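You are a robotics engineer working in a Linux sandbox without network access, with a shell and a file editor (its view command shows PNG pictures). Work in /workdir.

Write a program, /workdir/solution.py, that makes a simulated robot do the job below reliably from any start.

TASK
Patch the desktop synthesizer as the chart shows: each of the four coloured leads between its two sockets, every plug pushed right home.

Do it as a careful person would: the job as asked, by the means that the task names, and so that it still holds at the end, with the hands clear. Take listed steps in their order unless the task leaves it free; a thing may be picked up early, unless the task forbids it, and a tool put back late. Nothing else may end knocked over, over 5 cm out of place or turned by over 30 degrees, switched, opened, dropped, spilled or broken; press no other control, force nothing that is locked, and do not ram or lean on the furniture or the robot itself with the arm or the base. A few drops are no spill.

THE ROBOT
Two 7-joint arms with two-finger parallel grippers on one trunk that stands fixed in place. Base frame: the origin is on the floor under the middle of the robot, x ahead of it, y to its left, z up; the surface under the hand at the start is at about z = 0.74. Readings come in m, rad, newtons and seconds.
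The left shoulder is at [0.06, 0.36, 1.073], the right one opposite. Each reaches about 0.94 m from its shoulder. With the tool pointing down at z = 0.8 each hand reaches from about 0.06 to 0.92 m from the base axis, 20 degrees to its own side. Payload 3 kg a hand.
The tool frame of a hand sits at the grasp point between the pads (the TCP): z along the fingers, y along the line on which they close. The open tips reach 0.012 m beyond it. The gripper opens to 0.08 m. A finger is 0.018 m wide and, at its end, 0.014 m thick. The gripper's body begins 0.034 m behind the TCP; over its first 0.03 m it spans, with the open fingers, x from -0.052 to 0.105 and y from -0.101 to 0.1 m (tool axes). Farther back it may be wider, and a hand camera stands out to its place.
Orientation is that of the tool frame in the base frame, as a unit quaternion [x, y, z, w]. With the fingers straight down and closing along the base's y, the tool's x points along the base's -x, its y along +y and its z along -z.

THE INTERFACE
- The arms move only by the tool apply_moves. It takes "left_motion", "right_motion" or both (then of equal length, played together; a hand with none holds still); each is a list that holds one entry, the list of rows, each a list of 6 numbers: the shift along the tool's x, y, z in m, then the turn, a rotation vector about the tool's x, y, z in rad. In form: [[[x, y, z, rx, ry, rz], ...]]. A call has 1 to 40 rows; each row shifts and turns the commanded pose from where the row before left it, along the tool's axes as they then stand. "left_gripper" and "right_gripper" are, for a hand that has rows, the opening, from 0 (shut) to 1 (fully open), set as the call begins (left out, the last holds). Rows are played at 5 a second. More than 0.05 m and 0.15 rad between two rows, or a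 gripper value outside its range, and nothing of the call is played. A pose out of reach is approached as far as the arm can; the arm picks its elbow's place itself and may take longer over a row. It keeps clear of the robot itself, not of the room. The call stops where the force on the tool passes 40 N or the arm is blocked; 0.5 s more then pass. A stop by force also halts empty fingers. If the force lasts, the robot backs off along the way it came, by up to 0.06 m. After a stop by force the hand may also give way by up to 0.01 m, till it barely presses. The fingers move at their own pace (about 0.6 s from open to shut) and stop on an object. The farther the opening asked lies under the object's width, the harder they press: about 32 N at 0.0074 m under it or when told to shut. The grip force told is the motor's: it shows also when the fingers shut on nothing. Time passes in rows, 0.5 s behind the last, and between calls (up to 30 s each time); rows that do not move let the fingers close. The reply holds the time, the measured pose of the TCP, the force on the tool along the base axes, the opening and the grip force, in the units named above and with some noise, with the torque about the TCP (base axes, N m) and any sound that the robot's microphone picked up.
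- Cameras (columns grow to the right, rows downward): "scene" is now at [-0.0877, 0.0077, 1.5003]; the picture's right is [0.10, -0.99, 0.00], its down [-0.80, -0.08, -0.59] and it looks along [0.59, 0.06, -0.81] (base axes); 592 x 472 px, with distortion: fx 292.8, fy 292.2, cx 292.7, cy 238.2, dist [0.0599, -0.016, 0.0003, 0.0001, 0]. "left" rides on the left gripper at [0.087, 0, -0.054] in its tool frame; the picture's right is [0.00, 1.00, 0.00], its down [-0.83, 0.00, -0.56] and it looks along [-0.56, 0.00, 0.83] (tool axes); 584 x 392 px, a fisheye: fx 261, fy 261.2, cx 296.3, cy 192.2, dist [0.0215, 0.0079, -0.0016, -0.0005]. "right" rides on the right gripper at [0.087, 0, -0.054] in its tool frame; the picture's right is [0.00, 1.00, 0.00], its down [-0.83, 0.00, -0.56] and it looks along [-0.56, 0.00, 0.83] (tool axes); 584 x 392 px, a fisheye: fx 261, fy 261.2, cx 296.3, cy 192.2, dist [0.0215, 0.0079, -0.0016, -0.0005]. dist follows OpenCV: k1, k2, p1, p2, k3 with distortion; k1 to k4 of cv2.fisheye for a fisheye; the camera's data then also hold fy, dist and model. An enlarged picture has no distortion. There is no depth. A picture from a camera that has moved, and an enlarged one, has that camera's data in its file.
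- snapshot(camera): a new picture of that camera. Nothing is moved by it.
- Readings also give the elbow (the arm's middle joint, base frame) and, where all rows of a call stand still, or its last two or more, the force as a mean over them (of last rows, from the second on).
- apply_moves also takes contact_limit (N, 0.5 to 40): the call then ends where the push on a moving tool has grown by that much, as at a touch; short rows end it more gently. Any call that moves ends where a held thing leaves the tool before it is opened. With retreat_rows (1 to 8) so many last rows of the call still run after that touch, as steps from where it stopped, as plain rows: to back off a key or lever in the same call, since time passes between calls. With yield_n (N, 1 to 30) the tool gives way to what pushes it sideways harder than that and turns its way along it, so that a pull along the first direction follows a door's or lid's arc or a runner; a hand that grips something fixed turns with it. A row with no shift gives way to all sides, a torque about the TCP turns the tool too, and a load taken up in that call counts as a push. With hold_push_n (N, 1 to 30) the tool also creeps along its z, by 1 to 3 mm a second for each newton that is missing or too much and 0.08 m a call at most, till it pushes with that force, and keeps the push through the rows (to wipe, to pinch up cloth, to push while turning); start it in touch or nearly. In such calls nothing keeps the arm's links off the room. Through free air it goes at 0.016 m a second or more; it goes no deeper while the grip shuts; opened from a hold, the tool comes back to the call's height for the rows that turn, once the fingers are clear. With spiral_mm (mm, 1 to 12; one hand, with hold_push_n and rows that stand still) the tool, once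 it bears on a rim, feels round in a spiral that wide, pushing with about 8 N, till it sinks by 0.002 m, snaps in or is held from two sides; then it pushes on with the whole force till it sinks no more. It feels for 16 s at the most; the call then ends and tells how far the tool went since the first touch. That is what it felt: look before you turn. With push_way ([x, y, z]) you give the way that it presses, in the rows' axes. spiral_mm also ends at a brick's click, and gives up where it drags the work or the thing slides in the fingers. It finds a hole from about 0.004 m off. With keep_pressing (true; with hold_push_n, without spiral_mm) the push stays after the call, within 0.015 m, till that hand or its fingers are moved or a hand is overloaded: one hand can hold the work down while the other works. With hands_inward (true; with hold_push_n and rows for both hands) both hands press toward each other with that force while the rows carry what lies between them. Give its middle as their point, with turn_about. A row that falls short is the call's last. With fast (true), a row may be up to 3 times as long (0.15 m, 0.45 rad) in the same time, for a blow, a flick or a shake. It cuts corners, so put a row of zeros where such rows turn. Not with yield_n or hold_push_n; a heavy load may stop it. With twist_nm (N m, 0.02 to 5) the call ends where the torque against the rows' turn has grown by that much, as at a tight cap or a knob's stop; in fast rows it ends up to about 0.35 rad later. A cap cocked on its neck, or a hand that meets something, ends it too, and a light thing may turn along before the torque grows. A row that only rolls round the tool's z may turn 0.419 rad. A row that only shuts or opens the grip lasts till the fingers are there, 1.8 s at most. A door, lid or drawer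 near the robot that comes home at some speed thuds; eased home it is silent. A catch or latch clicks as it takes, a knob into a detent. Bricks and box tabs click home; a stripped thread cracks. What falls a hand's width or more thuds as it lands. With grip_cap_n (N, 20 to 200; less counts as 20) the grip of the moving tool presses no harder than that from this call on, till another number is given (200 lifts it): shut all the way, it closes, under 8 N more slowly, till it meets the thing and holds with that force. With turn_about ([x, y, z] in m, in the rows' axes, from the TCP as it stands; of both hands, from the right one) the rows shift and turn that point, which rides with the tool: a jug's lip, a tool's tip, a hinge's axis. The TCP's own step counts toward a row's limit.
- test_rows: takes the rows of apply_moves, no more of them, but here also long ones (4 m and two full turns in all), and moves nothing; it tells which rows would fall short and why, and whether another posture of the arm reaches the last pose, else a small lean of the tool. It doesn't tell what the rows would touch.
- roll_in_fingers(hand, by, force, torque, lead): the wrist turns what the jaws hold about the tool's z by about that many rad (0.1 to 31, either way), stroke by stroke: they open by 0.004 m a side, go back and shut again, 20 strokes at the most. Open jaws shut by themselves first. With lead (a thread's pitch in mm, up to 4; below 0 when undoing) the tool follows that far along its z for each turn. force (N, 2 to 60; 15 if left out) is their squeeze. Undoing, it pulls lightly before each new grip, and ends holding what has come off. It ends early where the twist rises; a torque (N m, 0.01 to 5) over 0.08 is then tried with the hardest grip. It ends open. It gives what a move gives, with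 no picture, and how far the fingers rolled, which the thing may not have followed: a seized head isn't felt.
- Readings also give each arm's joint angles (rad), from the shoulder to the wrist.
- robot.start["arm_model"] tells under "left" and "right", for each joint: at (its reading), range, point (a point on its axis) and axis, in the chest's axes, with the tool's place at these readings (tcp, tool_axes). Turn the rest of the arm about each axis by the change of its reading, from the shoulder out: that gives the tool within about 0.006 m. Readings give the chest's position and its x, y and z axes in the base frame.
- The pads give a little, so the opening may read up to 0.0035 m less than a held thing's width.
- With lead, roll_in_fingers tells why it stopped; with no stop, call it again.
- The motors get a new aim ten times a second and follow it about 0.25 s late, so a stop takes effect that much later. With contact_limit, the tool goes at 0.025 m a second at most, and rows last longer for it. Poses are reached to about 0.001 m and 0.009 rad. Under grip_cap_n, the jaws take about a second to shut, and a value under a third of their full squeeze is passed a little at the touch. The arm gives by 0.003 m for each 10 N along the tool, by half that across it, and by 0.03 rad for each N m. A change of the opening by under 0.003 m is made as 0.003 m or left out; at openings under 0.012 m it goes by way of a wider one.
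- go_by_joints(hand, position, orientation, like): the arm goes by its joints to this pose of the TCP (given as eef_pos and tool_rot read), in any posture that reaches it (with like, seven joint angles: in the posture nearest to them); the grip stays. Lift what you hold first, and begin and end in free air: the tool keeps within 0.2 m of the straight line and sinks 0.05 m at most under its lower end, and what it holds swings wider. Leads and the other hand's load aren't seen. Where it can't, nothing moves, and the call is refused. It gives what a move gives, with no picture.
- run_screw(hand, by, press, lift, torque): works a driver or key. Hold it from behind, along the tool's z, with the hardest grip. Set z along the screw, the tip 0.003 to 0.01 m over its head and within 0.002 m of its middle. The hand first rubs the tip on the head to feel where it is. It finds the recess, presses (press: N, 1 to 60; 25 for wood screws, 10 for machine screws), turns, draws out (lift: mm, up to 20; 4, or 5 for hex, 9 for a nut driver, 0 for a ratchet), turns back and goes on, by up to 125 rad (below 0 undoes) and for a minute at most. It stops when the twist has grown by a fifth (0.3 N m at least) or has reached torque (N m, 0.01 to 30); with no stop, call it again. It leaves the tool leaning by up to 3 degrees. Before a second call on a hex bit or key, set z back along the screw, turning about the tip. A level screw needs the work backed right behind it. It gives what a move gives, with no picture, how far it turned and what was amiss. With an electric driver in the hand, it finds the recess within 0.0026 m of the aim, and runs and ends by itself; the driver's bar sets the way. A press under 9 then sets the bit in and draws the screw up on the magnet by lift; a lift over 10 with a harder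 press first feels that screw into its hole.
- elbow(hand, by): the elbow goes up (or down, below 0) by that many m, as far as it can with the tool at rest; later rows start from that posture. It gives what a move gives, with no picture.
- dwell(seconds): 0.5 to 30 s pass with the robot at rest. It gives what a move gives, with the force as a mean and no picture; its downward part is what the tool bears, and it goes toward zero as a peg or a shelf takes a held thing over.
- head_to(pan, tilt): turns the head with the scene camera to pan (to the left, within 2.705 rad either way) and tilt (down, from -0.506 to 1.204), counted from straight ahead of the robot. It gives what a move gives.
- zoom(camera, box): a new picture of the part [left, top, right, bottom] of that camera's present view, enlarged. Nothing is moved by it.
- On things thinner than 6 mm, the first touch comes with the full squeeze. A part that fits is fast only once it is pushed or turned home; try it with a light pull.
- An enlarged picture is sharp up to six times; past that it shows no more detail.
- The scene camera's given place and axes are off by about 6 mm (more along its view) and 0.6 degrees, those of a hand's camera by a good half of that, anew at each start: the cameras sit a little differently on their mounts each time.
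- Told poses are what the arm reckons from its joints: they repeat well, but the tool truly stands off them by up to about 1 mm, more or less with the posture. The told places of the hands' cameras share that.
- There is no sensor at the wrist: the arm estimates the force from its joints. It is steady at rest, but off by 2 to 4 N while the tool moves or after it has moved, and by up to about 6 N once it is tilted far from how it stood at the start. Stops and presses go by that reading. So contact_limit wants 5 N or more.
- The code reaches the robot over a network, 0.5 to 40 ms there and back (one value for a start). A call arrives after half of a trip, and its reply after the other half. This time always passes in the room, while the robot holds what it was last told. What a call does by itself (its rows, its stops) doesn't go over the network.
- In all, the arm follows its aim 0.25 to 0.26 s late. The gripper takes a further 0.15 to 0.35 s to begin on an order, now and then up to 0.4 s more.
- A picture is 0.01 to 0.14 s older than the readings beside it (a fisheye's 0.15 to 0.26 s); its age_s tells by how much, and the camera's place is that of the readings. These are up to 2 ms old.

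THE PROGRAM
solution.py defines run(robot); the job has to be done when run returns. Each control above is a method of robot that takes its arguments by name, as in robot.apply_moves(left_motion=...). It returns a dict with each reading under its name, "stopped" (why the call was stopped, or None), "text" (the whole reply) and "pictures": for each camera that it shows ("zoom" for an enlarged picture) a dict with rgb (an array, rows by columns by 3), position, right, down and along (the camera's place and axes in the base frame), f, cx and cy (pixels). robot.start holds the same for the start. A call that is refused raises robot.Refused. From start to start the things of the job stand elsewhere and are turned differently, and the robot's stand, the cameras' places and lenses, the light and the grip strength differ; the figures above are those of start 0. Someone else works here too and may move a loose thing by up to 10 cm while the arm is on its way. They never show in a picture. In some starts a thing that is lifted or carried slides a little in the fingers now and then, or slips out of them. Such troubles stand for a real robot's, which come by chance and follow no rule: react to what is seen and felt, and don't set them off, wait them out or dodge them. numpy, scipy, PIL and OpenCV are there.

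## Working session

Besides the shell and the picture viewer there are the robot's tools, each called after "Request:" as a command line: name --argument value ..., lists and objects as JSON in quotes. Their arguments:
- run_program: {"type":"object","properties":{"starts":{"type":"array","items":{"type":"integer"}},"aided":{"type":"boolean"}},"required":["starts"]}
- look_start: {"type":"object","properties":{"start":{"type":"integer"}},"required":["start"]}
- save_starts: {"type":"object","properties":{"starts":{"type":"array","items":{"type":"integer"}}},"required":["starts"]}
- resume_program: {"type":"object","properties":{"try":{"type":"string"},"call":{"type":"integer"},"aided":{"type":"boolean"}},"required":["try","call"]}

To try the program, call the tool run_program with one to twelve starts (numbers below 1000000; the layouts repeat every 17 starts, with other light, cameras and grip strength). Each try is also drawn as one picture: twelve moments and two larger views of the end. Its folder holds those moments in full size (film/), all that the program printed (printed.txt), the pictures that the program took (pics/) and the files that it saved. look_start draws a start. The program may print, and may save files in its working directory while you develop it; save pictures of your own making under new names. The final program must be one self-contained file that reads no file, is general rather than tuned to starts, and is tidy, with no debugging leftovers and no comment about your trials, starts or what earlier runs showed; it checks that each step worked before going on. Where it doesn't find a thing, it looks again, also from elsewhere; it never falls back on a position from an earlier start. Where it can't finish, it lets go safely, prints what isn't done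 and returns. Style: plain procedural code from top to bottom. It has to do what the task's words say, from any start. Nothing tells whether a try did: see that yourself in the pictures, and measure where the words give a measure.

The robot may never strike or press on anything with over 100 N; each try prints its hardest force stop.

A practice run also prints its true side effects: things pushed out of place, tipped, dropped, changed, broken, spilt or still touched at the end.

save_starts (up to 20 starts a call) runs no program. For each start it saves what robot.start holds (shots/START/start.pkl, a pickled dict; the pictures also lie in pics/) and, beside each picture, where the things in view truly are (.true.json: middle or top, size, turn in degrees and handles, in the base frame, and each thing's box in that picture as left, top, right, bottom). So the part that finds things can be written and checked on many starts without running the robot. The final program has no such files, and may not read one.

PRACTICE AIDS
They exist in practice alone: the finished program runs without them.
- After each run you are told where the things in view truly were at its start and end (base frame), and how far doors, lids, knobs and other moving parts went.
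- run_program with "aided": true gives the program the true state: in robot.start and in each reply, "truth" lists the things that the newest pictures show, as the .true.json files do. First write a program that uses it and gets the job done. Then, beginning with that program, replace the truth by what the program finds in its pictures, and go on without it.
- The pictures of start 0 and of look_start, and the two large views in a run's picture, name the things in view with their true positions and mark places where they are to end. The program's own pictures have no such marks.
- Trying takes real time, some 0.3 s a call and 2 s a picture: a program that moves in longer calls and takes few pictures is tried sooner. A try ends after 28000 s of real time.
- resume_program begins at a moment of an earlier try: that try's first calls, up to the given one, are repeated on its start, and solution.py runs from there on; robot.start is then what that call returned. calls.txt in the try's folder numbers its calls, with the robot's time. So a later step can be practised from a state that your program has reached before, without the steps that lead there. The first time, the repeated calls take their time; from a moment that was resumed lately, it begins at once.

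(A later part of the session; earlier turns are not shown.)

```bash
cd /workdir && sed -n 318,346p src/50_patch.py; cat src/45_look.py; cat runs/040_start65/log.txt | cut -c1-220 | grep -v -E '^\[[0-9]+\] (fit|plan)' | head -120
```

```text
        approach(hand, place - 0.035 * rot[:, 2], rot, 0.02)
        if not go(hand, place, rot, step=0.004, contact_limit=7):
            shift(hand, 0.0005 * UP)
    note("pinch", to_board(place), heading(rot), rot[:, 2], (tool(hand)[0] - place) @ rot * 1000)
    if np.linalg.norm(tool(hand)[0] - place) > 0.009:
        withdraw(hand)
        return False
    fingers(hand, 0.0)
    shift(hand, 0.04 * UP, step=0.015)
    note("pinched", gap(hand))
    return True


def take_pin(hand, colour, near):
    """Pinch the pin of a plug that lies near a point, its head out on the flat side of the gripper.

    Gives the plug's axes, or None.
    """
    views, = look_from(hand, np.r_[near[:2], 0.89], (0.8, 0.0, -0.8), [near], 0.06)
    keep("loose", list(views), colour, near)
    point, rot, score = loose_plug(views, colour, near + spread(*[steps(0.014, 0.002)] * 3))
    if score < 0.6:
        return None
    pin = rot[:, 2]
    yaw, rise = np.arctan2(-pin[1], -pin[0]), np.arcsin(pin[2])
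    leans = [lean for lean in (0.0, -0.12, 0.12, -0.3, 0.3, -0.5, 0.5, -0.75) if -0.25 < lean + rise < 0.75]
    poses = [(point + 0.028 * pin, turn(roll * pin) @ pointing(yaw + swing, lean))
             for roll in (0, 0.12, -0.12) for swing in (0, 0.25, -0.25, 0.45, -0.45) for lean in leans]
    return rot if pinch(hand, poses) and holds(hand) else None
# ---------------------------------------------------------------- looking where the plugs are

def look_from(hand, place, swings, points, radius):
    """For each point, close views of it with the tool at one place but turned this way and that."""
    use(hand)
    views = []
    for swing in swings:
        approach(hand, within_reach(hand, place, 0.78), pointing(bot.board[2] + swing), 0.06)
        views.append([close_up(hand, point, radius) for point in points])
    return list(zip(*views))


def look_at(hand, colour, place):
    """Look for a plug that stands in a socket or a rack's hole, from other sides too if it doesn't show at once."""
    foot = foot_of(place)
    for height, swings in ((0.075, (0.45, -0.45)), (0.1, (1.0, 0.0)), (0.1, (0.0, -1.0))):
        views, = look_from(hand, foot + height * UP, swings, [foot + 0.018 * UP], 0.045)
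        keep("hole", list(views), colour, foot)
        plug = standing_plug(views, colour, foot, 0.002)
        if plug or (place < len(SOCKETS) and any(find_ring(view, place, foot, 0.006) is not None for view in views)):
            return plug
    return None


def survey_racks():
    """The holes of the racks in which the plugs of each colour stand."""
    found = {colour: [] for colour in COLOURS}
    for hand in SIDE:
        holes = [place for place in range(len(SOCKETS), len(PLACES)) if PLACES[place, 1] * SIDE[hand] > 0]
        middle = on_mat(PLACES[holes].mean(axis=0))
        views, = look_from(hand, middle + 0.13 * UP, (0.4, -0.4), [middle], 0.13)
        keep("rack", list(views), hand, bot.board)
        for colour in COLOURS:
            found[colour] += [place for place in holes if standing_plug(views, colour, foot_of(place), 0.002)]
    return found


def take_stock(colour):
    """Look again where a lead's plugs stand."""
    follow_board(nearer_hand(bot.board))
    bot.standing[colour] = survey_racks()[colour]
    for socket in bot.patch[colour]:
        if look_at(nearer_hand(foot_of(socket)), colour, socket):
            bot.standing[colour].append(socket)
        else:
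            bot.home.discard(socket)
    note("stock", colour, bot.standing[colour], bot.home)


def look_over():
    """Look once more at the plugs that were pushed home, closely if in doubt; strike off those that are not home."""
    for hand in SIDE:
        plugs = [(colour, socket) for colour, pair in bot.patch.items() for socket in pair
                 if socket in bot.home and SOCKETS[socket, 1] * SIDE[hand] > 0]
        feet = [foot_of(socket) for _, socket in plugs]
        shown = look_from(hand, on_board([0.01, 0.06 * SIDE[hand], 0.92]), (0.45, -0.45), feet, 0.045)
        for (colour, socket), foot, views in zip(plugs, feet, shown):
            keep("last", list(views), colour, foot)
            if not (is_home(standing_plug(views, colour, foot, 0.002)) or is_home(look_at(hand, colour, socket))):
                bot.home.discard(socket)


def lying_plugs(colour):
    """Where the plugs of a lead lie that stand in no hole, as far as they show."""
    points = spread(np.arange(-0.36, 0.2, 0.004), steps(0.48, 0.004), np.arange(DESK_Z + 0.007, PANEL_Z + 0.035, 0.006))
    points = on_board(points[(abs(points[:, 0]) > 0.1) | (abs(points[:, 1]) > 0.172) | (points[:, 2] > PANEL_Z)])
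    standing = [foot_of(place) + HEAD_Z * UP for place in bot.standing[colour]]
    views, lying = [], []
    for back in (0.0, 0.13):
        for hand in SIDE:
            use(hand)
            for u, v, yaw in ((-0.10, 0.12, 0.0), (-0.04, 0.33, -0.5), (-0.10, 0.22, 0.6)):
                rot = pointing(bot.board[2] + yaw * SIDE[hand], -0.2)
                approach(hand, on_board([u - back, v * SIDE[hand], 1.0]), rot, FULL_GAP)
                views.append(snapshot(hand))
        keep("lying", views, colour, bot.board, bot.standing)
        while len(standing + lying) < 2:
            for head in standing + lying:
                points = points[np.linalg.norm(points - head, axis=1) > 0.026]
            point = thickest(views, colour, points)
            if point is None:
                break
            lying.append(point)
        if lying:
            break
    return lying


def look_round(hand, point, facing, radius):
    """Close views from three sides of what is in the air within a radius of the point."""
    views = []
    for yaw in facing + np.sign(facing) * np.array([0.55, -0.65, 0.0]):
        go(hand, point + turn(yaw * UP) @ [-0.14 - 0.4 * radius, 0, 0.11], pointing(yaw, 0.55), opening=FULL_GAP, within=0.02)
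        views.append(close_up(hand, point, radius))
    keep("hanging", views, point)
    return views
[5] match_panel 0.909 [ 0.737 -0.062  0.017  0.   ]
[13] match_panel 0.895 [ 0.719 -0.077  0.005  0.   ]
[29] match_panel 0.903 [ 0.726 -0.078 -0.003  0.   ]
[48] standing red [ 0.75 -0.5   0.5 ] -0.0 0.79
[48] standing red [ 1. -1. -1.] 0.035 0.792
[48] standing blue [ 0.75 -1.   -1.  ] 0.018 0.834
[48] standing blue [ 0.223 -1.224 -0.75 ] 0.018 0.868
[55] standing yellow [ 9.953  9.8   21.   ] -1.641 0.175
[55] standing yellow [ 0.25  -0.009  0.25 ] 0.018 0.552
[55] standing green [0.75 0.75 0.  ] -0.0 0.759
[55] standing green [ 0.5  1.  -0. ] -0.0 0.846
[55] racks {'red': [10, 12], 'blue': [14, 16], 'yellow': [13], 'green': [15, 17]}
[62] standing red [ 0.25  -1.004 -2.25 ] 0.018 0.971
[82] pushed True [  1.244   0.178 -30.813] [-1.4, 0.1, 29.0]
[86] standing red [ 0.   0.  -0.5] 0.122 0.871
[106] thickest yellow [-0.076 -0.188  0.763] [0.    0.    0.    0.965 0.988 0.998]
[112] standing yellow [ 0.499  0.285 -1.   ] 0.0 0.885
[129] thickest yellow [-0.168 -0.059  0.955] [0.862 0.894 0.943]
[129] loose [-0.168 -0.058  0.952] [-0.373  0.692 -0.618] [-0.185  0.597  0.78 ] 0.978
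[141] thickest yellow [-0.207 -0.058  0.959] [0.928 0.949 0.964]
[141] loose [-0.207 -0.057  0.958] [ 0.05  -0.796 -0.603] [-0.176 -0.601  0.779] 0.893
[158] pushed True [  1.255  -0.038 -31.232] [0.6, 0.7, 28.4]
[162] standing yellow [ 0.   0.  -0.5] 0.018 0.791
[184] thickest yellow [0.032 0.06  0.829] [0.    0.634 0.715 0.756 0.777 0.822]
[194] thickest yellow [0.034 0.054 0.827] [0.444 0.478 0.479]
[206] pinch [0.02  0.113 0.841] -1.156 [ 0.  0. -1.] [-1.271  0.426 -0.49 ]
[209] pinched 0.003
[233] thickest yellow [ 0.004 -0.036  0.813] [0.892 0.893 0.896 0.915 0.928 0.932]
[242] thickest yellow [ 0.002 -0.03   0.819] [0.941 0.951 0.965]
[242] loose [ 0.003 -0.029  0.815] [ 0.089 -0.007 -0.996] [ 0.016 -1.     0.009] 0.936
[253] pinch [ 0.002 -0.073  0.83 ] 1.323 [ 0.  0. -1.] [-0.209  0.689  0.195]
[255] pinched 0.004
[278] thickest yellow [ 0.004 -0.244  0.765] [0.    0.001 0.73  0.918 0.962 0.997]
[287] thickest yellow [ 0.002 -0.244  0.765] [0.908 0.958 0.96 ]
[287] loose [ 0.002 -0.242  0.762] [ 0.337  0.926 -0.17 ] [ 0.903 -0.267  0.337] 1.494
[290] pinch [ 0.012 -0.216  0.764] -1.67 [ 0.  0. -1.] [-0.664 -0.34  -3.278]
[292] pinched 0.005
[302] thickest yellow [-0.13  -0.016  0.922] [0.792 0.954 0.958]
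[302] offered plug [-0.129 -0.011  0.924] [ 0.013 -0.611 -0.792] [-0.792 -0.489  0.364] 0.843
[311] TROUBLE the left hand cannot reach ENV OUT as it holds the plug
[317] lies []
[320] match_panel 0.889 [ 0.742 -0.087  0.063  0.   ]
[327] standing red [ 1.25  -1.491  1.5  ] -0.018 0.808
[327] standing blue [ 0.25 -1.25 -0.5 ] 0.018 0.816
[327] standing blue [-0.25 -1.5  -0.5 ] 0.018 0.867
[334] standing green [ 0.225  0.11  -0.75 ] 0.471 0.782
[334] standing green [ 1.5  0.5 -1. ] 0.018 0.791
[346] stock yellow [] {0}
[366] thickest yellow [-0.068  0.088  0.819] [0.808 0.871 0.882 0.936 0.961 0.994]
[366] thickest yellow [-0.104 -0.184  0.765] [0.78  0.795 0.913 0.925 0.952 0.961]
[375] thickest yellow [-0.066  0.086  0.815] [0.705 0.867 0.872]
[375] loose [-0.065  0.088  0.812] [-0.428  0.857 -0.286] [ 0.453 -0.07  -0.889] 1.102
[384] thickest yellow [-0.108 -0.18   0.769] [0.472 0.801 0.872]
[384] loose [-0.106 -0.183  0.761] [ 0.036  0.829 -0.558] [ 0.549 -0.483 -0.682] 0.838
[395] pinch [-0.114  0.059  0.813] 0.629 [ 0.  0. -1.] [-0.095 -0.297 -1.557]
[397] pinched 0.004
[420] thickest yellow [-0.036 -0.216  0.771] [0.026 0.109 0.681 0.906 0.961 0.987]
[420] thickest yellow [ 0.056 -0.212  0.783] [0.132 0.346 0.436 0.825 0.954 0.977]
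[429] thickest yellow [-0.034 -0.214  0.761] [0.955 0.961 0.965]
[429] loose [-0.034 -0.212  0.761] [-0.97  -0.02  -0.243] [-0.141 -0.764  0.63 ] 1.172
[438] thickest yellow [ 0.064 -0.208  0.769] [0.926 0.959 0.965]
[438] loose [ 0.069 -0.207  0.763] [ 0.884 -0.399 -0.246] [-0.452 -0.863 -0.225] 1.184
[441] pinch [ 0.093 -0.221  0.763] 2.236 [ 0.049  0.105 -0.993] [ 0.522 -0.141 -2.616]
[443] pinched 0.005
[456] thickest yellow [-0.195  0.004  0.95 ] [0.907 0.949 0.983]
[456] loose [-0.193  0.006  0.948] [ 0.861 -0.49   0.136] [-0.238 -0.151  0.959] 1.057
[468] thickest yellow [-0.222 -0.03   0.962] [0.951 0.973 0.976]
[468] loose [-0.221 -0.03   0.959] [-0.116 -0.99   0.074] [-0.291  0.105  0.951] 0.854
[487] pushed True [  0.724   0.1   -34.999] [1.4, 0.5, 24.6]
[491] standing yellow [ 0.    0.   -0.25] 0.192 0.828
[516] thickest yellow [ 0.008 -0.236  0.763] [0.035 0.565 0.828 0.925 0.942 0.991]
[525] thickest yellow [ 0.006 -0.236  0.767] [0.939 0.939 0.979]
[525] loose [ 0.009 -0.239  0.765] [-0.547 -0.816 -0.186] [-0.833  0.51   0.214] 1.294
[527] pinch [-0.008 -0.26   0.767] 0.98 [ 0.  0. -1.] [-0.424  0.652 -1.272]
[529] pinched 0.005
[539] thickest yellow [-0.13  -0.018  0.926] [0.812 0.958 0.962]
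[539] offered plug [-0.129 -0.013  0.928] [ 0.029 -0.603 -0.797] [-0.95  -0.263  0.165] 0.817
[546] TROUBLE the left hand cannot reach ENV OUT as it holds the plug
[552] lies []
[555] match_panel 0.902 [ 0.741 -0.088  0.051  0.   ]
[562] standing red [ 1.684 -1.174  0.25 ] -0.332 0.802
[562] standing blue [ 0.75 -1.   -1.5 ] 0.018 0.82
[562] standing blue [ 0.25 -1.   -1.5 ] 0.018 0.887
[569] standing green [ 0.334 -0.115 -0.75 ] 0.454 0.773
[569] standing green [ 1.25   0.491 -0.5  ] 0.035 0.817
[581] standing yellow [-0.275  1.034  0.25 ] 0.209 0.924
[581] stock yellow [7] {0, 7}
[601] thickest yellow [-0.024  0.248  0.759] [0.089 0.406 0.67  0.973 0.977 0.995]
[611] thickest yellow [-0.026  0.25   0.769] [0.91  0.929 0.934]
[611] loose [-0.031  0.245  0.762] [-0.929  0.366  0.057] [0.215 0.405 0.889] 0.994
[613] pinch [-0.055  0.256  0.771] -0.826 [-0.081  0.088 -0.993] [ 0.048 -0.02   0.782]
[615] pinched 0.005
[625] thickest yellow [-0.13  -0.008  0.932] [0.927 0.939 0.951]
[625] offered plug [-0.131 -0.01   0.932] [ 0.081  0.671 -0.737] [0.813 0.383 0.438] 0.774
[645] pushed True [  1.041   0.051 -32.535] [-3.8, -0.3, 29.1]
[649] standing yellow [ 0.    0.   -0.25] 0.07 0.843
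[669] TROUBLE no blue plug stands where one was seen
[672] lies []
[676] match_panel 0.748 [ 0.688 -0.227  0.289  0.   ]
[702] stock blue [] {0, 3, 7}
[723] thickest blue [-0.004  0.332  0.789] [0.    0.702 0.831 0.893 0.942 0.992]
[723] thickest blue [-0.02   0.284  0.795] [0.    0.694 0.789 0.911 0.934 0.989]
[733] thickest blue [-0.005  0.33   0.795] [0.938 0.95  0.957]
[733] loose [-0.006  0.332  0.793] [ 0.053  0.013 -0.999] [ 0.994 -0.092  0.051] 1.126
[742] thickest blue [-0.021  0.286  0.795] [0.938 0.941 0.954]
[742] loose [-0.023  0.287  0.794] [ 0.018  0.033 -0.999] [ 0.997 -0.07   0.015] 1.106
[754] pinch [-0.02   0.286  0.79 ] -0.916 [ 0.  0. -1.] [ -0.121   0.197 -25.031]
[755] TROUBLE the blue cord cannot be taken
[758] lies []
[761] match_panel 0.887 [ 0.688 -0.234  0.264  0.   ]
[787] stock blue [] {0, 3, 7}
[807] thickest blue [-0.004  0.332  0.789] [0.    0.699 0.831 0.897 0.941 0.948]
[807] thickest blue [-0.024  0.284  0.795] [0.    0.591 0.745 0.923 0.953 0.996]
[818] thickest blue [-0.007  0.329  0.795] [0.938 0.95  0.958]
[818] loose [-0.009  0.33   0.793] [ 0.052  0.013 -0.999] [ 0.995 -0.09   0.051] 1.12
[827] thickest blue [-0.022  0.283  0.795] [0.926 0.941 0.941]
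[827] loose [-0.025  0.285  0.794] [ 0.035  0.013 -0.999] [ 0.997 -0.074  0.034] 1.105
[838] pinch [0.016 0.271 0.801] -0.117 [ 0.  0. -1.] [0.252 0.614 0.156]
[840] pinched 0.003
[862] thickest blue [0.008 0.308 0.793] [0.    0.727 0.761 0.912 0.954 0.998]
```

```bash
cd /workdir && cat src/30_see.py src/35_chart.py src/40_plug.py
```

```text
# ---------------------------------------------------------------- cameras

def remount(view, mount):
    """The view with its camera shifted and turned on its mount."""
    axes = np.column_stack([view["right"], view["down"], view["along"]])
    return dict(view, eye=view["position"] + axes @ mount[:3], axes=axes @ turn(mount[3:]))


def settle():
    """Pictures lag behind the readings, so the arms must have stood still for a moment."""
    bot.now = bot.robot.dwell(seconds=0.6)


def developed(camera, picture):
    """A picture with the camera's true place and true colours, and with the hand that it shows."""
    rgb = (picture["rgb"] * bot.gains[camera]).astype(np.float32)
    hand = None if camera == "scene" else (*tool(camera), gap(camera))
    return remount(dict(picture, rgb=rgb, hand=hand, masks={}), bot.mount[camera])


def snapshot(camera):
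    settle()
    bot.lens[camera] = bot.robot.snapshot(camera=camera)["pictures"][camera]
    return developed(camera, bot.lens[camera])


def project(view, points):
    """Base frame to pixels."""
    x, y, z = np.moveaxis((np.asarray(points) - view["eye"]) @ view["axes"], -1, 0)
    if view.get("model") == "fisheye":
        off_axis = np.hypot(x, y) + 1e-12
        angle = np.arctan2(off_axis, z)
        scale = angle * np.polyval(np.r_[view["dist"][3::-1], 1], angle ** 2) / off_axis
    else:
        scale = 1 / np.maximum(z, 1e-3)
        if view.get("model") == "radial":
            spread = np.minimum((x * x + y * y) * scale ** 2, 3.0)
            scale = scale * (1 + view["dist"][0] * spread + view["dist"][1] * spread ** 2)
    return np.stack([view["cx"] + view["f"] * x * scale, view["cy"] + view.get("fy", view["f"]) * y * scale], -1)


def close_up(camera, point, radius):
    """An enlarged picture of what lies within radius of the point."""
    settle()
    view = bot.lens[camera]
    if camera != "scene":
        place, rot = tool(camera)
        view = dict(view, eye=place + rot @ CAMERA_PLACE, axes=rot @ CAMERA_AXES)
    else:
        view = remount(view, bot.mount[camera])
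    size = np.array(view["rgb"].shape[1::-1])
    half = np.clip(view["f"] * radius / np.linalg.norm(point - view["eye"]), 45, size[1] / 2 - 1)
    middle = np.clip(project(view, point), half, size - half - 1)
    box = [int(edge) for edge in np.r_[middle - half, middle + half]]
    return developed(camera, bot.robot.zoom(camera=camera, box=box)["pictures"]["zoom"])


def sample(image, pixels):
    pixels = np.asarray(pixels, np.float32)
    return cv2.remap(image, pixels[..., 0], pixels[..., 1], cv2.INTER_LINEAR)


def grey(view):
    return view["rgb"].mean(axis=2)


def level_grid(middle, half_u, half_v, pitch, yaw=0.0):
    """Points of a level plane, rows along u and columns along v."""
    count_u, count_v = round(half_u / pitch), round(half_v / pitch)
    u, v = np.mgrid[-count_u:count_u + 1, -count_v:count_v + 1] * pitch
    return np.stack([u, v, 0 * u], -1) @ turn([0, 0, yaw]).T + middle


def tint(rgb, colour):
    """How surely each pixel has a lead's colour, from 0 to 1."""
    hue, saturation, value = np.moveaxis(cv2.cvtColor(rgb, cv2.COLOR_RGB2HSV), -1, 0)
    middle, tolerance, least = COLOURS[colour]
    off = np.abs((hue - middle + 180) % 360 - 180)
    return (np.clip((tolerance - off) / 6 + 0.5, 0, 1) * np.clip((saturation - least) / 0.2 + 0.5, 0, 1)
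            * np.clip((value - 12) / 16, 0, 1)).astype(np.float32)


def mask(view, colour):
    if colour not in view["masks"]:
        view["masks"][colour] = tint(cv2.GaussianBlur(view["rgb"], (0, 0), 0.7), colour)
    return view["masks"][colour]


def balance_white(camera, view):
    """Take the camera's colour cast out, by the bare part of the panel."""
    bare = on_board(level_grid([-0.025, 0, PANEL_Z], 0.02, 0.12, 0.004))
    colour = np.median(sample(view["rgb"], project(view, bare)), axis=(0, 1))
    bot.gains[camera] = bot.gains[camera] * PANEL_COLOUR * colour[1] / colour


# ---------------------------------------------------------------- finding the board

def panel_pattern(pitch):
    """The synthesizer from above: a pale panel with a dark stripe and dark knobs."""
    u, v, _ = np.moveaxis(level_grid(np.zeros(3), 0.114, 0.18, pitch), -1, 0)
    pattern = np.where((abs(u) < 0.1) & (abs(v) < 0.16), 1.0, 0.3)
    pattern[(u > 0.028) & (u < 0.095) & (abs(v) < 0.155)] = 0.15
    for knob in KNOBS:
        pattern[np.hypot(u - knob[0], v - knob[1]) < 0.011] = 0.2
    return cv2.GaussianBlur(pattern.astype(np.float32), (0, 0), 1.0)


def match_panel(view, near, slack, swing):
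    """The board's rough place within slack and swing of a guess, from one wide view; None if it doesn't show."""
    pitch, best = 0.003, (0.6, None)
    pattern, image = panel_pattern(pitch), grey(view)
    for yaw in near[2] + np.arange(-swing, swing, 0.0175):
        grid = level_grid([near[0], near[1], PANEL_Z], 0.114 + slack, 0.18 + slack, pitch, yaw)
        scores = cv2.matchTemplate(sample(image, project(view, grid)), pattern, cv2.TM_CCOEFF_NORMED)
        _, score, _, (column, row) = cv2.minMaxLoc(scores)
        if score > best[0]:
            x, y, _ = grid[row + pattern.shape[0] // 2, column + pattern.shape[1] // 2]
            best = (score, np.array([x, y, yaw, near[3]]))
    note("match_panel", *best)
    return best[1]


def find_ring(view, socket, near, slack):
    """Where an empty socket's grey ring lies within slack of a point, or None."""
    pitch = 0.00025
    radius = np.linalg.norm(level_grid(np.zeros(3), 0.0115, 0.0115, pitch), axis=-1)
    pattern = np.select([radius < 0.0036, radius < 0.0088], [0.1, 0.55], 0.15 if socket < 5 else 0.85)
    pattern = cv2.GaussianBlur(pattern.astype(np.float32), (0, 0), 1.5)
    grid = level_grid(near, 0.0115 + slack, 0.0115 + slack, pitch)
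    scores = cv2.matchTemplate(sample(grey(view), project(view, grid)), pattern, cv2.TM_CCOEFF_NORMED)
    _, score, _, (column, row) = cv2.minMaxLoc(scores)
    if score < 0.85 or not (0 < row < len(scores) - 1 and 0 < column < len(scores) - 1):
        return None
    before, after = scores[[row - 1, row], [column, column - 1]], scores[[row + 1, row], [column, column + 1]]
    fine = 0.5 * (before - after) / (before + after - 2 * score - 1e-9)
    return grid[row + len(pattern) // 2, column + len(pattern) // 2] + np.r_[fine * pitch, 0]


def sight_sockets(view, slack):
    """The empty sockets that show in a view: their numbers and their pixels."""
    rings = {k: find_ring(view, k, point, slack) for k, point in enumerate(on_board(SOCKETS))}
    seen = [k for k, ring in rings.items() if ring is not None]
    return seen, np.array([project(view, rings[k]) for k in seen]).reshape(-1, 2)


def fit_board(sightings, hand=None):
    """Fit the board's place to sighted sockets and, if a hand is named, its camera's mount too."""
    def misses(x):
        out = [(project(remount(view, x[4:]) if hand else view, on_board(SOCKETS[seen], bot.board + x[:4])) - pixels)
               .ravel() / view["f"] / 0.0006 for view, seen, pixels in sightings]
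        return np.concatenate(out + [x / freedom])

    if not any(seen for _, seen, _ in sightings):
        return False
    freedom = np.array([1, 1, 1, 0.002, 0.004, 0.004, 0.008, 0.007, 0.007, 0.007] if hand else [1, 1, 0.004, 1e-5])
    fit = least_squares(misses, np.zeros(len(freedom)), loss="soft_l1", x_scale=0.001)
    error = np.median(abs(fit.fun[:-len(freedom)]))
    note("fit_board", hand, [len(s[1]) for s in sightings], fit.x * 1000, error)
    if error > (2.5 if hand else 6):
        return False
    bot.board = bot.board + fit.x[:4]
    if hand:
        bot.mount[hand], bot.rise[hand] = fit.x[4:], bot.board[3]
    return True


def find_board():
    """Find the synthesizer with the head's camera, turning the head if it doesn't show."""
    for hand in SIDE:
        rest(hand)
    for pan, tilt in ((0.0, 0.72), (0.3, 0.65), (-0.3, 0.65), (0.0, 0.9)):
        bot.now = bot.robot.head_to(pan=pan, tilt=tilt)
        view = snapshot("scene")
        board = match_panel(view, [0.7, 0.0, 0.0, bot.board[3]], 0.33, 0.7)
        if board is not None:
            bot.board = board
            balance_white("scene", view)
            return
    raise Trouble("the synthesizer is nowhere to be seen")


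def calibrate(hand):
    """Look at the sockets from several sides, to learn how the hand's camera sits and where the board is."""
    for _ in range(2):
        sightings, bot.board[3] = [], 0.0
        for u, v, z, yaw, lean in ((-0.04, 0.06, 0.95, 0.0, 0.0), (-0.05, 0.03, 0.93, 0.9, 0.0),
                                   (-0.05, 0.16, 0.97, -0.3, -0.3), (-0.04, 0.03, 0.93, -1.1, 0.0),
                                   (-0.07, 0.02, 0.90, -0.3, 0.3)):
            place = within_reach(hand, on_board([u, v * SIDE[hand], z]), 0.75 + 0.2 * min(lean, 0))
            go(hand, place, pointing(bot.board[2] + yaw * SIDE[hand], lean), opening=FULL_GAP, within=0.02)
            view = snapshot(hand)
            if not sightings:
                closer = match_panel(view, bot.board, 0.05, 0.1)
                bot.board = bot.board if closer is None else closer
            sightings.append((view, *sight_sockets(view, 0.015)))
        if sum(len(seen) >= 4 for _, seen, _ in sightings) >= 4 and fit_board(sightings, hand):
            balance_white(hand, sightings[2][0])
            return
        find_board()
    raise Trouble(f"the {hand} camera does not show the sockets")


def follow_board(hand):
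    """Look whether the board is still where it was, and take its new place if it is not."""
    use(hand)
    for back in (0.05, 0.2):
        approach(hand, within_reach(hand, on_board([-back, 0.05 * SIDE[hand], 0.98]), 0.75), pointing(bot.board[2]))
        view = snapshot(hand)
        board = match_panel(view, bot.board, 0.12, 0.35)
        if board is not None:
            if np.linalg.norm(board[:2] - bot.board[:2]) > 0.012 or abs(board[2] - bot.board[2]) > 0.05:
                bot.board = board
            fit_board([(view, *sight_sockets(view, 0.015))])
            return
    raise Trouble("the synthesizer is no longer where it was")


# ---------------------------------------------------------------- reading the chart

def dark_bars(view):
    """The corners (from the top left, clockwise) of each wide dark bar on a pale ground."""
    image = cv2.GaussianBlur(view["rgb"], (0, 0), 1.0).max(axis=2)
    dark = (image < 0.42 * np.percentile(image, 90)).astype(np.uint8)
    for contour in cv2.findContours(dark, cv2.RETR_LIST, cv2.CHAIN_APPROX_SIMPLE)[0]:
        if cv2.contourArea(contour) < 1000:
            continue
        solid = cv2.drawContours(np.zeros_like(dark), [contour], -1, 1, cv2.FILLED)
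        inside = cv2.findNonZero(cv2.morphologyEx(solid, cv2.MORPH_OPEN, np.ones((5, 5))))
        if inside is None:
            continue
        hull = cv2.convexHull(inside)[:, 0].astype(np.float32)
        corners = hull[[np.argmax(hull @ way) for way in ([-1, -1], [1, -1], [1, 1], [-1, 1])]]
        width, height = np.linalg.norm(corners[1] - corners[0]), np.linalg.norm(corners[3] - corners[0])
        if height > 15 and 2.5 < width / height < 7 and cv2.contourArea(corners) > 0.93 * cv2.contourArea(hull):
            yield corners


def chart_in(view):
    """The two sockets of each colour, from the dots on the chart's drawing of the panel; None if unclear."""
    dots = np.column_stack([(0.155 - SOCKETS[:, 1]) / 0.31, (0.095 - SOCKETS[:, 0]) / 0.067])
    spot = level_grid(np.zeros(3), 0.003, 0.003, 0.001)[..., :2].reshape(-1, 2) / [0.31, 0.067]
    for corners in dark_bars(view):
        warp = cv2.getPerspectiveTransform(np.float32([[0, 0], [1, 0], [1, 1], [0, 1]]), corners)
        shown = sample(view["rgb"], cv2.perspectiveTransform(dots[:, None] + spot, warp))
        patch = {colour: [int(k) for k in np.flatnonzero(tint(shown, colour).mean(axis=1) > 0.4)] for colour in COLOURS}
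        if all(len(pair) == 2 and pair[0] < 5 <= pair[1] for pair in patch.values()):
            return patch
    return None


def read_chart():
    """Read the chart that stands behind the synthesizer, looking round if it isn't legible at once."""
    for u, v, radius in ((0.3, 0, 0.24), (0.3, 0.15, 0.22), (0.3, -0.15, 0.22), (0.3, 0, 0.15), (0.25, 0, 0.36)):
        point = on_board([u, v, 0.89])
        bot.now = bot.robot.head_to(pan=float(np.arctan2(point[1], point[0])), tilt=0.55)
        snapshot("scene")
        patch = chart_in(close_up("scene", point, radius))
        if patch:
            return patch
    raise Trouble("the chart cannot be read")


# ---------------------------------------------------------------- finding a plug

def plug_outline(place, rot, eye):
    """Points on the coloured outline of a plug as seen from the eye, and the way out from them (plug frame)."""
    eye = (eye - place) @ rot
    parts = [(np.zeros(3), UP, BODY_L, BODY_R), (ARM_Z * UP, np.array([-1.0, 0, 0]), ARM_L, ARM_R)]
    points, outwards = [], []
    for (base, axis, length, radius), other in zip(parts, parts[::-1]):
        along = (eye - base) @ axis
        toward = eye - base - along * axis
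        grazing = np.arccos(min(radius / np.linalg.norm(toward), 1.0))
        round_about = lambda angles: (np.outer(np.cos(angles), unit(toward))
                                      + np.outer(np.sin(angles), np.cross(axis, unit(toward))))
        depths = np.arange(0.0015, length - 0.001, 0.0015)
        outward = [np.repeat(round_about([grazing, -grazing]), len(depths), axis=0)]
        edge = [base + np.outer(np.tile(depths, 2), axis) + radius * outward[0]]
        for end, cap, cap_shows in ((base, -axis, along < 0), (base + length * axis, axis, along > length)):
            angles = np.arange(-np.pi, np.pi, 0.0015 / radius)
            normals = round_about(angles[(abs(angles) < grazing) != cap_shows])
            rim = end - BEVEL * cap + (radius - BEVEL) * normals
            out = unit(np.cross(np.cross(axis, normals), rim - eye))
            outward.append(out * np.sign((out * (normals + cap)).sum(axis=1, keepdims=True)))
            edge.append(rim + BEVEL * outward[-1])
        edge, outward = np.vstack(edge), np.vstack(outward)
        sight = (edge + 0.0005 * outward)[:, None] + unit(edge - eye)[:, None] * steps(0.03, 0.001)[:, None]
        depth = (sight - other[0]) @ other[1]
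        aside = np.linalg.norm(sight - other[0] - depth[..., None] * other[1], axis=-1)
        free = ~((depth > 0) & (depth < other[2]) & (aside < other[3])).any(axis=1)
        points.append(edge[free])
        outwards.append(outward[free])
    return np.vstack(points), np.vstack(outwards)


def agreement(view, colour, place, rot, shifts, probe, pin_weight):
    """For each shift of a plug, how much of its head's outline and of its pin's two sides lies on edges."""
    def either_side(image, points, outward):
        return [sample(image, project(view, (points + side * outward) @ rot.T + place + shifts[:, None]))
                for side in (-probe, probe)]

    inner, outer = either_side(mask(view, colour), *plug_outline(place, rot, view["eye"]))
    score = (inner - outer).mean(axis=1)
    if pin_weight:
        across = np.tile([[1], [-1]], (16, 1)) * unit(np.cross(UP, (view["eye"] - place) @ rot))
        along = np.outer(np.linspace(BODY_L + 0.002, PLUG_L - 0.004, 32), UP)
        inner, outer = either_side(view["rgb"], along + PIN_R * across, across / 2)
        contrast = abs(inner - outer).sum(axis=2) / (inner + outer + 20).sum(axis=2)
        score += pin_weight * np.minimum(contrast / 0.1, 1).mean(axis=1)
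    return score


def best_fit(views, colour, point, rots, shifts, probe, pin_weight=0.0):
    """Of all these axes and shifts of a plug whose head has its middle at the point, the one that the views show.

    Gives the head's middle, the axes and the score.
    """
    scores = np.array([np.mean([agreement(view, colour, point - HEAD_Z * rot[:, 2], rot, shifts, probe, pin_weight)
                                for view in views], axis=0) for rot in rots])
    which, where = np.unravel_index(np.argmax(scores), scores.shape)
    return point + shifts[where], rots[which], scores[which, where]


def closer_fit(views, colour, point, rot, freedom, pin_weight=0.0):
    """Improve a fit in ever smaller steps; freedom marks the plug's axes along and about which it may move."""
    shifts = spread(*[steps(2 * free, 1) for free in freedom[:3]])
    turns = np.vstack([np.zeros(3)] + [way * axis for axis in np.eye(3)[np.array(freedom[3:]) > 0] for way in (1, -1)])
    for step in (0.001, 0.001, 0.0005, 0.0005, 0.0005, 0.00025, 0.00025):
        point, rot, score = best_fit(views, colour, point, rot @ turn(turns * step * 70), shifts @ rot.T * step,
                                     0.0004 + step, pin_weight)
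    return point, rot, score


def standing_plug(views, colour, foot, sway):
    """A plug whose pin is in the hole at the foot point, its head within a few times sway of the hole's axis.

    Gives its head's middle, its yaw and how far it stands proud, or None.
    """
    around = foot + HEAD_Z * UP + spread(*[steps(0.012, 0.004)] * 3)
    if min(sample(mask(view, colour), project(view, around[:, None])).mean() for view in views) < 0.04:
        return None
    shifts = spread(steps(4 * sway, 0.002), steps(4 * sway, 0.002), np.arange(0, 0.027, 0.002))
    allowed = lambda shift: np.linalg.norm(shift[..., :2], axis=-1) <= sway * (2.5 + shift[..., 2] / 0.01)
    rots = [pointing(yaw) for yaw in steps(np.pi, np.pi / 12)[1:]]
    point, rot, _ = best_fit(views, colour, foot + HEAD_Z * UP, rots, shifts[allowed(shifts)], 0.0016)
    point, rot, score = closer_fit(views, colour, point, rot, [sway > 0, sway > 0, 1, 0, 0, 1])
    off = point - foot - HEAD_Z * UP
    note("standing", colour, off * 1000, heading(rot), score)
    return (point, heading(rot), off[2]) if score > 0.45 and off[2] > -0.006 and allowed(0.7 * off) else None


def is_home(plug):
    return plug is not None and plug[2] < HOME_SLACK


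def occupied(views, colour, points):
    """Those of the points that show in a lead's colour in all the views."""
    for view in views:
        points = points[ndimage.map_coordinates(mask(view, colour), project(view, points).T[::-1], order=1) > 0.5]
    return points


def main_direction(points):
    return np.linalg.svd(points - points.mean(axis=0), full_matrices=False)[2][0]


def thickest(views, colour, points):
    """The point at which two or more views show a lump of the colour as thick as a plug's head, or None."""
    shares = []
    for view in views:
        blur = 0.004 * view["f"] / np.linalg.norm(points.mean(axis=0) - view["eye"])
        image = cv2.GaussianBlur(mask(view, colour), (0, 0), blur)
        shares.append(ndimage.map_coordinates(image, project(view, points).T[::-1], order=1))
    shares = np.sort(shares, axis=0)
    best = np.argmax(shares[-2] + shares.mean(axis=0))
    note("thickest", colour, to_board(points[best]), shares[:, best])
    return points[best] if shares[-2, best] > 0.5 else None


def loose_plug(views, colour, points, hanging=False):
    """A plug that lies, or hangs by its cord, among these points: its head's middle, its axes and the fit's score."""
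    point = thickest(views, colour, points)
    if point is None:
        return None, None, 0.0
    rots = np.array([pointing(2.4 * k, np.arcsin(k / 75)) for k in range(30 if hanging else -75, 76)])
    arms = point - rots[:, None, :, 0] * np.linspace(0.01, 0.02, 6)[:, None]
    covered = np.mean([sample(mask(view, colour), project(view, arms)).mean(axis=1) for view in views], axis=0)
    spins, shifts = turn(np.outer(steps(np.pi, np.pi / 9)[1:], [1, 0, 0])), spread(*[steps(0.005, 0.0025)] * 3)
    fits = [best_fit(views, colour, point, rot @ spins, shifts, 0.002, 0.7) for rot in rots[np.argsort(-covered)[:45]]]
    for count in (6, 2, 1):
        fits = sorted(fits, key=lambda fit: -fit[2])[:count]
        fits = [closer_fit(views, colour, point, rot, np.ones(6), 0.7) for point, rot, _ in fits]
    point, rot, score = fits[0]
    note("loose", to_board(point), rot[:, 2], -rot[:, 0], score)
    return point, rot, score


def offered_plug(views, colour, point, rot, closing):
    """A plug near this pose whose pin is held between pads that close along an axis; gives what loose_plug gives."""
    lump = thickest(views, colour, point + spread(*[steps(0.024, 0.002)] * 3))
    if lump is None:
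        return None, None, 0.0
    rots = [turn(pitch * closing) @ rot @ turn(roll * UP) for pitch in steps(0.6, 0.2) for roll in steps(3, 0.2)]
    fits = [best_fit(views, colour, guess, rots, spread(*[steps(0.008, 0.002)] * 3), 0.0016) for guess in (point, lump)]
    point, rot, score = closer_fit(views, colour, *max(fits, key=lambda fit: fit[2])[:2], np.ones(6))
    note("offered plug", to_board(point), rot[:, 2], -rot[:, 0], score)
    return point, rot, score
```

```bash
cd /workdir && awk '$1>=143 && $1<=170' runs/040_start65/trace.txt | grep -v -E 'dwell|zoom|snapshot' | cut -c1-330; echo; awk '$1>=626 && $1<=672' runs/040_start65/trace.txt | grep -v -E 'dwell|zoom|snapshot' | cut -c1-330; ls runs/040_start65 | head -80
```

```text
143 left n=4 {'contact_limit': 10} -> t=266.4 [0.5198, -0.1237, 0.9647] F=[-2.4, -0.2, 1.7] T=[0.13, -0.11, 0.23] gap=0.0339 q=[0.515, 0.36, 0.262, 2.023, 1.501, 0.506, -2.292]  
144 left n=4 {'left_gripper': 0.0} -> t=268.1 [0.5197, -0.1238, 0.965] F=[-2.9, -0.4, 1.6] T=[0.1, -0.19, 0.25] gap=0.0144 q=[0.515, 0.36, 0.262, 2.023, 1.501, 0.506, -2.292]  
145 left n=40 {} -> t=276.7 [0.6542, -0.0663, 0.9414] F=[-0.6, -0.8, 0.2] T=[-0.18, -0.07, -0.1] gap=0.0144 q=[0.953, 0.756, -0.459, 1.363, 0.351, 1.1, 0.463]  
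146 left n=9 {} -> t=278.7 [0.7448, -0.0646, 0.8816] F=[-0.2, -0.5, 0.5] T=[0.06, 0.15, -0.08] gap=0.0144 q=[0.651, 1.325, -0.372, 0.438, 0.36, 1.412, 0.497]  
147 left n=2 {} -> t=279.7 [0.715, -0.0868, 0.8819] F=[0.9, -0.3, 0.0] T=[-0.07, 0.0, -0.11] gap=0.0144 q=[0.771, 1.105, -0.356, 0.857, 0.33, 1.225, 0.506]  
148 left n=2 {'contact_limit': 10} -> t=281.7 [0.7147, -0.0864, 0.8636] F=[0.8, -1.7, -1.2] T=[0.12, 0.27, 0.15] gap=0.0144 q=[0.768, 1.121, -0.344, 0.876, 0.337, 1.187, 0.489]  
151 right n=4 {} -> t=284.4 [0.6824, -0.2594, 0.9259] F=[0.0, -1.4, 0.3] T=[0.06, 0.18, -0.01] gap=0.0144 q=[0.079, 0.356, 0.019, 2.056, 0.916, 0.623, -1.765]  
156 left n=1 {'contact_limit': 10} -> t=287.8 [0.7129, -0.0857, 0.8548] F=[1.0, 0.2, -0.1] T=[-0.08, 0.16, 0.03] gap=0.0144 q=[0.773, 1.119, -0.342, 0.902, 0.339, 1.162, 0.494]  
157 left n=7 {'contact_limit': 7} -> t=289.7 [0.7134, -0.0854, 0.8414] F=[-0.3, 0.6, 1.7] T=[0.1, 0.05, -0.19] gap=0.0144 q=[0.764, 1.148, -0.335, 0.88, 0.337, 1.161, 0.49]  
158 left n=14 {'hold_push_n': 30, 'push_way': [-0.004007915833767491, 0.0019839583368749256, 0.9999900002099955], 'yield_n': 3} -> t=293.0 [0.7135, -0.0853, 0.8198] F=[0.6, 0.7, 28.4] T=[-0.09, -0.01, -0.09] gap=0.0147 q=[0.77, 1.166, -0.33, 0.911, 0.337, 1.091, 0.494] ['heard: snap'] 
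159 left n=4 {'hold_push_n': 5, 'push_way': [0.017941380558438465, 0.008124813777188529, 0.9998060283198652]} -> t=294.4 [0.7133, -0.0852, 0.8198] F=[8.0, -4.4, 5.0] T=[-0.25, -0.17, 0.01] gap=0.0147 q=[0.766, 1.164, -0.326, 0.911, 0.337, 1.096, 0.494]  
160 left n=7 {'left_gripper': 0.42500000000000004} -> t=296.3 [0.7111, -0.0828, 0.861] F=[0.5, -0.6, -1.0] T=[0.01, -0.04, -0.17] gap=0.0336 q=[0.771, 1.082, -0.328, 0.951, 0.323, 1.145, 0.492]  
163 left n=19 {} -> t=299.1 [0.6925, 0.033, 0.9515] F=[1.0, -0.8, 0.5] T=[-0.13, 0.23, -0.05] gap=0.0336 q=[0.792, 0.66, -0.408, 1.478, 0.291, 1.061, 0.335] ['heard: thud'] stopped in row 6 (right hand): the held thing left the tool; the commanded pose is now the measured one
164 go_by_joints
165 right n=13 {} -> t=304.8 [0.6203, -0.481, 1.0302] F=[0.8, 1.6, -2.1] T=[-0.28, 0.2, -0.07] gap=0.0 q=[0.138, 0.126, -0.361, 2.028, 0.054, 1.0, -0.246]  
166 left n=15 {'left_gripper': 1.0} -> t=308.9 [0.6262, 0.0457, 0.9966] F=[0.5, -0.5, -0.2] T=[0.01, 0.26, -0.1] gap=0.0797 q=[0.284, 0.489, 0.239, 1.564, -0.014, 1.283, 0.527]  
169 left n=9 {'left_gripper': 1.0} -> t=312.5 [0.682, 0.2575, 0.9993] F=[0.4, -0.6, 0.0] T=[-0.04, 0.16, -0.11] gap=0.0797 q=[0.03, 0.431, 0.178, 1.635, -0.138, 1.276, -0.236]  

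626 right n=9 {'right_gripper': 0.35} -> t=1309.2 [0.6023, -0.1739, 1.0051] F=[0.6, -2.2, 1.5] T=[0.02, 0.13, -0.01] gap=0.0282 q=[-0.065, 0.11, 0.251, 2.206, 0.986, 0.85, -1.093]  
627 right n=4 {'right_gripper': 0.35} -> t=1310.6 [0.6067, -0.1315, 0.9596] F=[-1.8, -2.6, 0.2] T=[0.07, -0.05, -0.14] gap=0.0282 q=[-0.01, 0.23, 0.297, 2.178, 1.052, 0.723, -1.131]  
628 right n=4 {'contact_limit': 10} -> t=1312.3 [0.6091, -0.1122, 0.9378] F=[0.0, -2.1, 2.1] T=[0.06, 0.16, -0.11] gap=0.0282 q=[0.017, 0.293, 0.314, 2.155, 1.07, 0.661, -1.141]  
629 right n=4 {'right_gripper': 0.0} -> t=1314.0 [0.6093, -0.1124, 0.9378] F=[1.0, -1.3, 1.6] T=[-0.04, 0.07, -0.1] gap=0.0144 q=[0.017, 0.293, 0.314, 2.155, 1.07, 0.661, -1.141]  
630 left n=4 {'left_gripper': 0.27499999999999997} -> t=1315.7 [0.6121, -0.0859, 0.9125] F=[-1.3, -0.4, 1.6] T=[0.04, -0.21, 0.14] gap=0.0218 q=[-0.084, 0.749, 0.782, 1.829, 0.6, 0.452, -1.703]  
631 left n=2 {} -> t=1316.7 [0.6165, -0.0386, 0.8895] F=[-0.7, -2.0, 1.4] T=[0.21, -0.24, 0.16] gap=0.0218 q=[-0.192, 0.761, 0.806, 1.895, 0.616, 0.454, -1.801]  
632 left n=19 {} -> t=1321.7 [0.6215, 0.4801, 1.0286] F=[-0.7, -0.2, -0.1] T=[-0.11, -0.17, -0.01] gap=0.0218 q=[-0.407, 0.122, 0.202, 2.03, -0.026, 0.993, -0.195]  
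633 right n=14 {} -> t=1325.1 [0.8009, -0.1243, 0.8827] F=[-0.5, 3.3, -1.5] T=[-0.38, 0.08, 0.0] gap=0.0144 q=[0.41, 0.983, -0.175, 1.042, 0.159, 1.131, 0.178]  
634 right n=2 {'contact_limit': 10} -> t=1326.3 [0.8005, -0.1242, 0.8644] F=[-1.5, 2.5, 0.8] T=[-0.24, -0.06, -0.01] gap=0.0144 q=[0.408, 1.007, -0.171, 1.045, 0.161, 1.103, 0.178]  
637 left n=14 {'left_gripper': 0.75} -> t=1331.0 [0.7298, 0.0298, 0.9275] F=[0.0, 0.8, 0.1] T=[-0.08, -0.04, 0.05] gap=0.0598 q=[-0.093, 0.709, 0.595, 1.733, 0.101, 0.382, -0.915]  
642 right n=1 {'contact_limit': 10} -> t=1334.4 [0.8003, -0.1249, 0.8565] F=[0.2, 1.1, 1.5] T=[-0.18, 0.08, -0.02] gap=0.0144 q=[0.421, 0.983, -0.176, 1.122, 0.161, 1.014, 0.185]  
643 right n=1 {'contact_limit': 10} -> t=1335.2 [0.8001, -0.1246, 0.8563] F=[0.5, 1.0, 1.6] T=[-0.13, 0.13, -0.01] gap=0.0144 q=[0.421, 0.984, -0.176, 1.121, 0.161, 1.014, 0.185]  
644 right n=7 {'contact_limit': 7} -> t=1337.1 [0.7998, -0.1242, 0.8419] F=[0.0, 0.8, 0.5] T=[-0.01, -0.03, 0.03] gap=0.0144 q=[0.417, 1.005, -0.171, 1.121, 0.161, 0.993, 0.176]  
645 right n=14 {'hold_push_n': 30, 'push_way': [0.03605108988758423, -0.0008104741273645085, 0.9993496195274233], 'yield_n': 3} -> t=1340.4 [0.8004, -0.1242, 0.8198] F=[-3.8, -0.3, 29.1] T=[0.01, -0.05, 0.06] gap=0.0144 q=[0.415, 1.044, -0.166, 1.114, 0.157, 0.951, 0.178] ['heard: snap'] 
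646 right n=4 {'hold_push_n': 5, 'push_way': [0.04789674053298176, 0.0036309658369126185, 0.9988456929543258]} -> t=1341.8 [0.8003, -0.1242, 0.8198] F=[9.0, 3.0, 5.4] T=[0.06, -0.2, 0.06] gap=0.0144 q=[0.415, 1.042, -0.166, 1.114, 0.155, 0.956, 0.18]  
647 right n=7 {'right_gripper': 0.42500000000000004} -> t=1343.7 [0.7973, -0.1253, 0.8615] F=[0.8, 0.7, -1.0] T=[0.0, 0.16, -0.08] gap=0.0346 q=[0.417, 0.972, -0.169, 1.122, 0.145, 1.035, 0.183]  
650 right n=14 {} -> t=1348.2 [0.616, -0.477, 1.0156] F=[1.9, 8.9, -24.7] T=[-0.75, 0.44, 0.0] gap=0.0355 q=[0.14, 0.131, -0.354, 2.058, 0.04, 0.974, -0.241]  
651 right n=1 {} -> t=1349.0 [0.6192, -0.4793, 1.0266] F=[0.6, 10.1, -28.6] T=[-0.82, 0.49, 0.02] gap=0.0358 q=[0.136, 0.122, -0.354, 2.039, 0.04, 0.993, -0.239]  
652 left n=18 {'left_gripper': 0.75} -> t=1353.9 [0.6122, 0.2976, 0.8606] F=[1.8, 0.1, 1.3] T=[-0.19, 0.11, -0.04] gap=0.0598 q=[0.147, 0.349, -0.035, 2.204, 0.033, 0.588, 0.595]  
655 left n=11 {'left_gripper': 0.75} -> t=1357.8 [0.6132, 0.2967, 0.8608] F=[1.1, 0.2, 0.1] T=[-0.16, 0.09, -0.1] gap=0.0598 q=[0.012, 0.353, 0.101, 2.199, -0.072, 0.592, -0.22]  
658 left n=16 {'left_gripper': 0.75} -> t=1362.7 [0.6147, 0.298, 0.8857] F=[0.6, -0.1, -0.2] T=[-0.09, 0.05, -0.14] gap=0.0598 q=[0.23, 0.305, -0.119, 2.19, 0.061, 0.653, 1.129]  
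661 left n=12 {'left_gripper': 0.75} -> t=1366.8 [0.6137, 0.2971, 0.8858] F=[1.8, -0.5, 0.6] T=[-0.1, 0.17, -0.04] gap=0.0598 q=[0.089, 0.298, 0.024, 2.199, -0.014, 0.641, 0.185]  
664 left n=3 {'left_gripper': 0.75} -> t=1369.0 [0.6136, 0.2971, 0.8861] F=[1.3, 0.8, -0.6] T=[-0.14, 0.09, -0.1] gap=0.0598 q=[0.082, 0.298, 0.03, 2.199, -0.002, 0.641, 0.175]  
667 left n=12 {'left_gripper': 0.75} -> t=1373.1 [0.6138, 0.2974, 0.8861] F=[0.3, 0.0, -1.1] T=[-0.16, -0.04, 0.09] gap=0.0598 q=[-0.059, 0.304, 0.169, 2.197, -0.082, 0.646, -0.766]  
670 left n=11 {} -> t=1377.2 [0.6207, 0.4794, 1.0307] F=[0.6, -0.5, -0.4] T=[0.01, 0.06, -0.17] gap=0.0598 q=[-0.194, 0.115, -0.016, 2.028, 0.0, 1.002, -0.215]  
calls.txt
film
film.png
k048_rack.pkl
k055_rack.pkl
k062_hole.pkl
k077_side.pkl
k086_seated.pkl
k1003_hanging.pkl
k1015_hanging.pkl
k1028_side.pkl
k1035_seated.pkl
k1061_lying.pkl
k106_lying.pkl
k1071_loose.pkl
k1085_top.pkl
k1095_rack.pkl
k1102_rack.pkl
k1108_hole.pkl
k1114_hole.pkl
k112_hole.pkl
k1134_lying.pkl
k1144_loose.pkl
k1158_hanging.pkl
k1175_side.pkl
k1183_side.pkl
k1194_side.pkl
k1203_seated.pkl
k1210_hole.pkl
k1216_hole.pkl
k1222_hole.pkl
k1226_top.pkl
k1236_rack.pkl
k1243_rack.pkl
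k1249_hole.pkl
k1255_hole.pkl
k1275_lying.pkl
k1284_loose.pkl
k1293_loose.pkl
k129_hanging.pkl
k141_hanging.pkl
k155_side.pkl
k162_seated.pkl
k184_lying.pkl
k194_loose.pkl
k204_cord.pkl
k233_lying.pkl
k242_loose.pkl
k251_cord.pkl
k278_lying.pkl
k287_loose.pkl
k302_hanging.pkl
k317_top.pkl
k327_rack.pkl
k334_rack.pkl
k340_hole.pkl
k346_hole.pkl
k366_lying.pkl
k375_loose.pkl
k384_loose.pkl
k393_cord.pkl
k420_lying.pkl
k429_loose.pkl
k438_loose.pkl
k456_hanging.pkl
k468_hanging.pkl
k482_side.pkl
k491_seated.pkl
k516_lying.pkl
k525_loose.pkl
k539_hanging.pkl
k552_top.pkl
k562_rack.pkl
k569_rack.pkl
k575_hole.pkl
k581_hole.pkl
k601_lying.pkl
k611_loose.pkl
k625_hanging.pkl
k641_side.pkl
```

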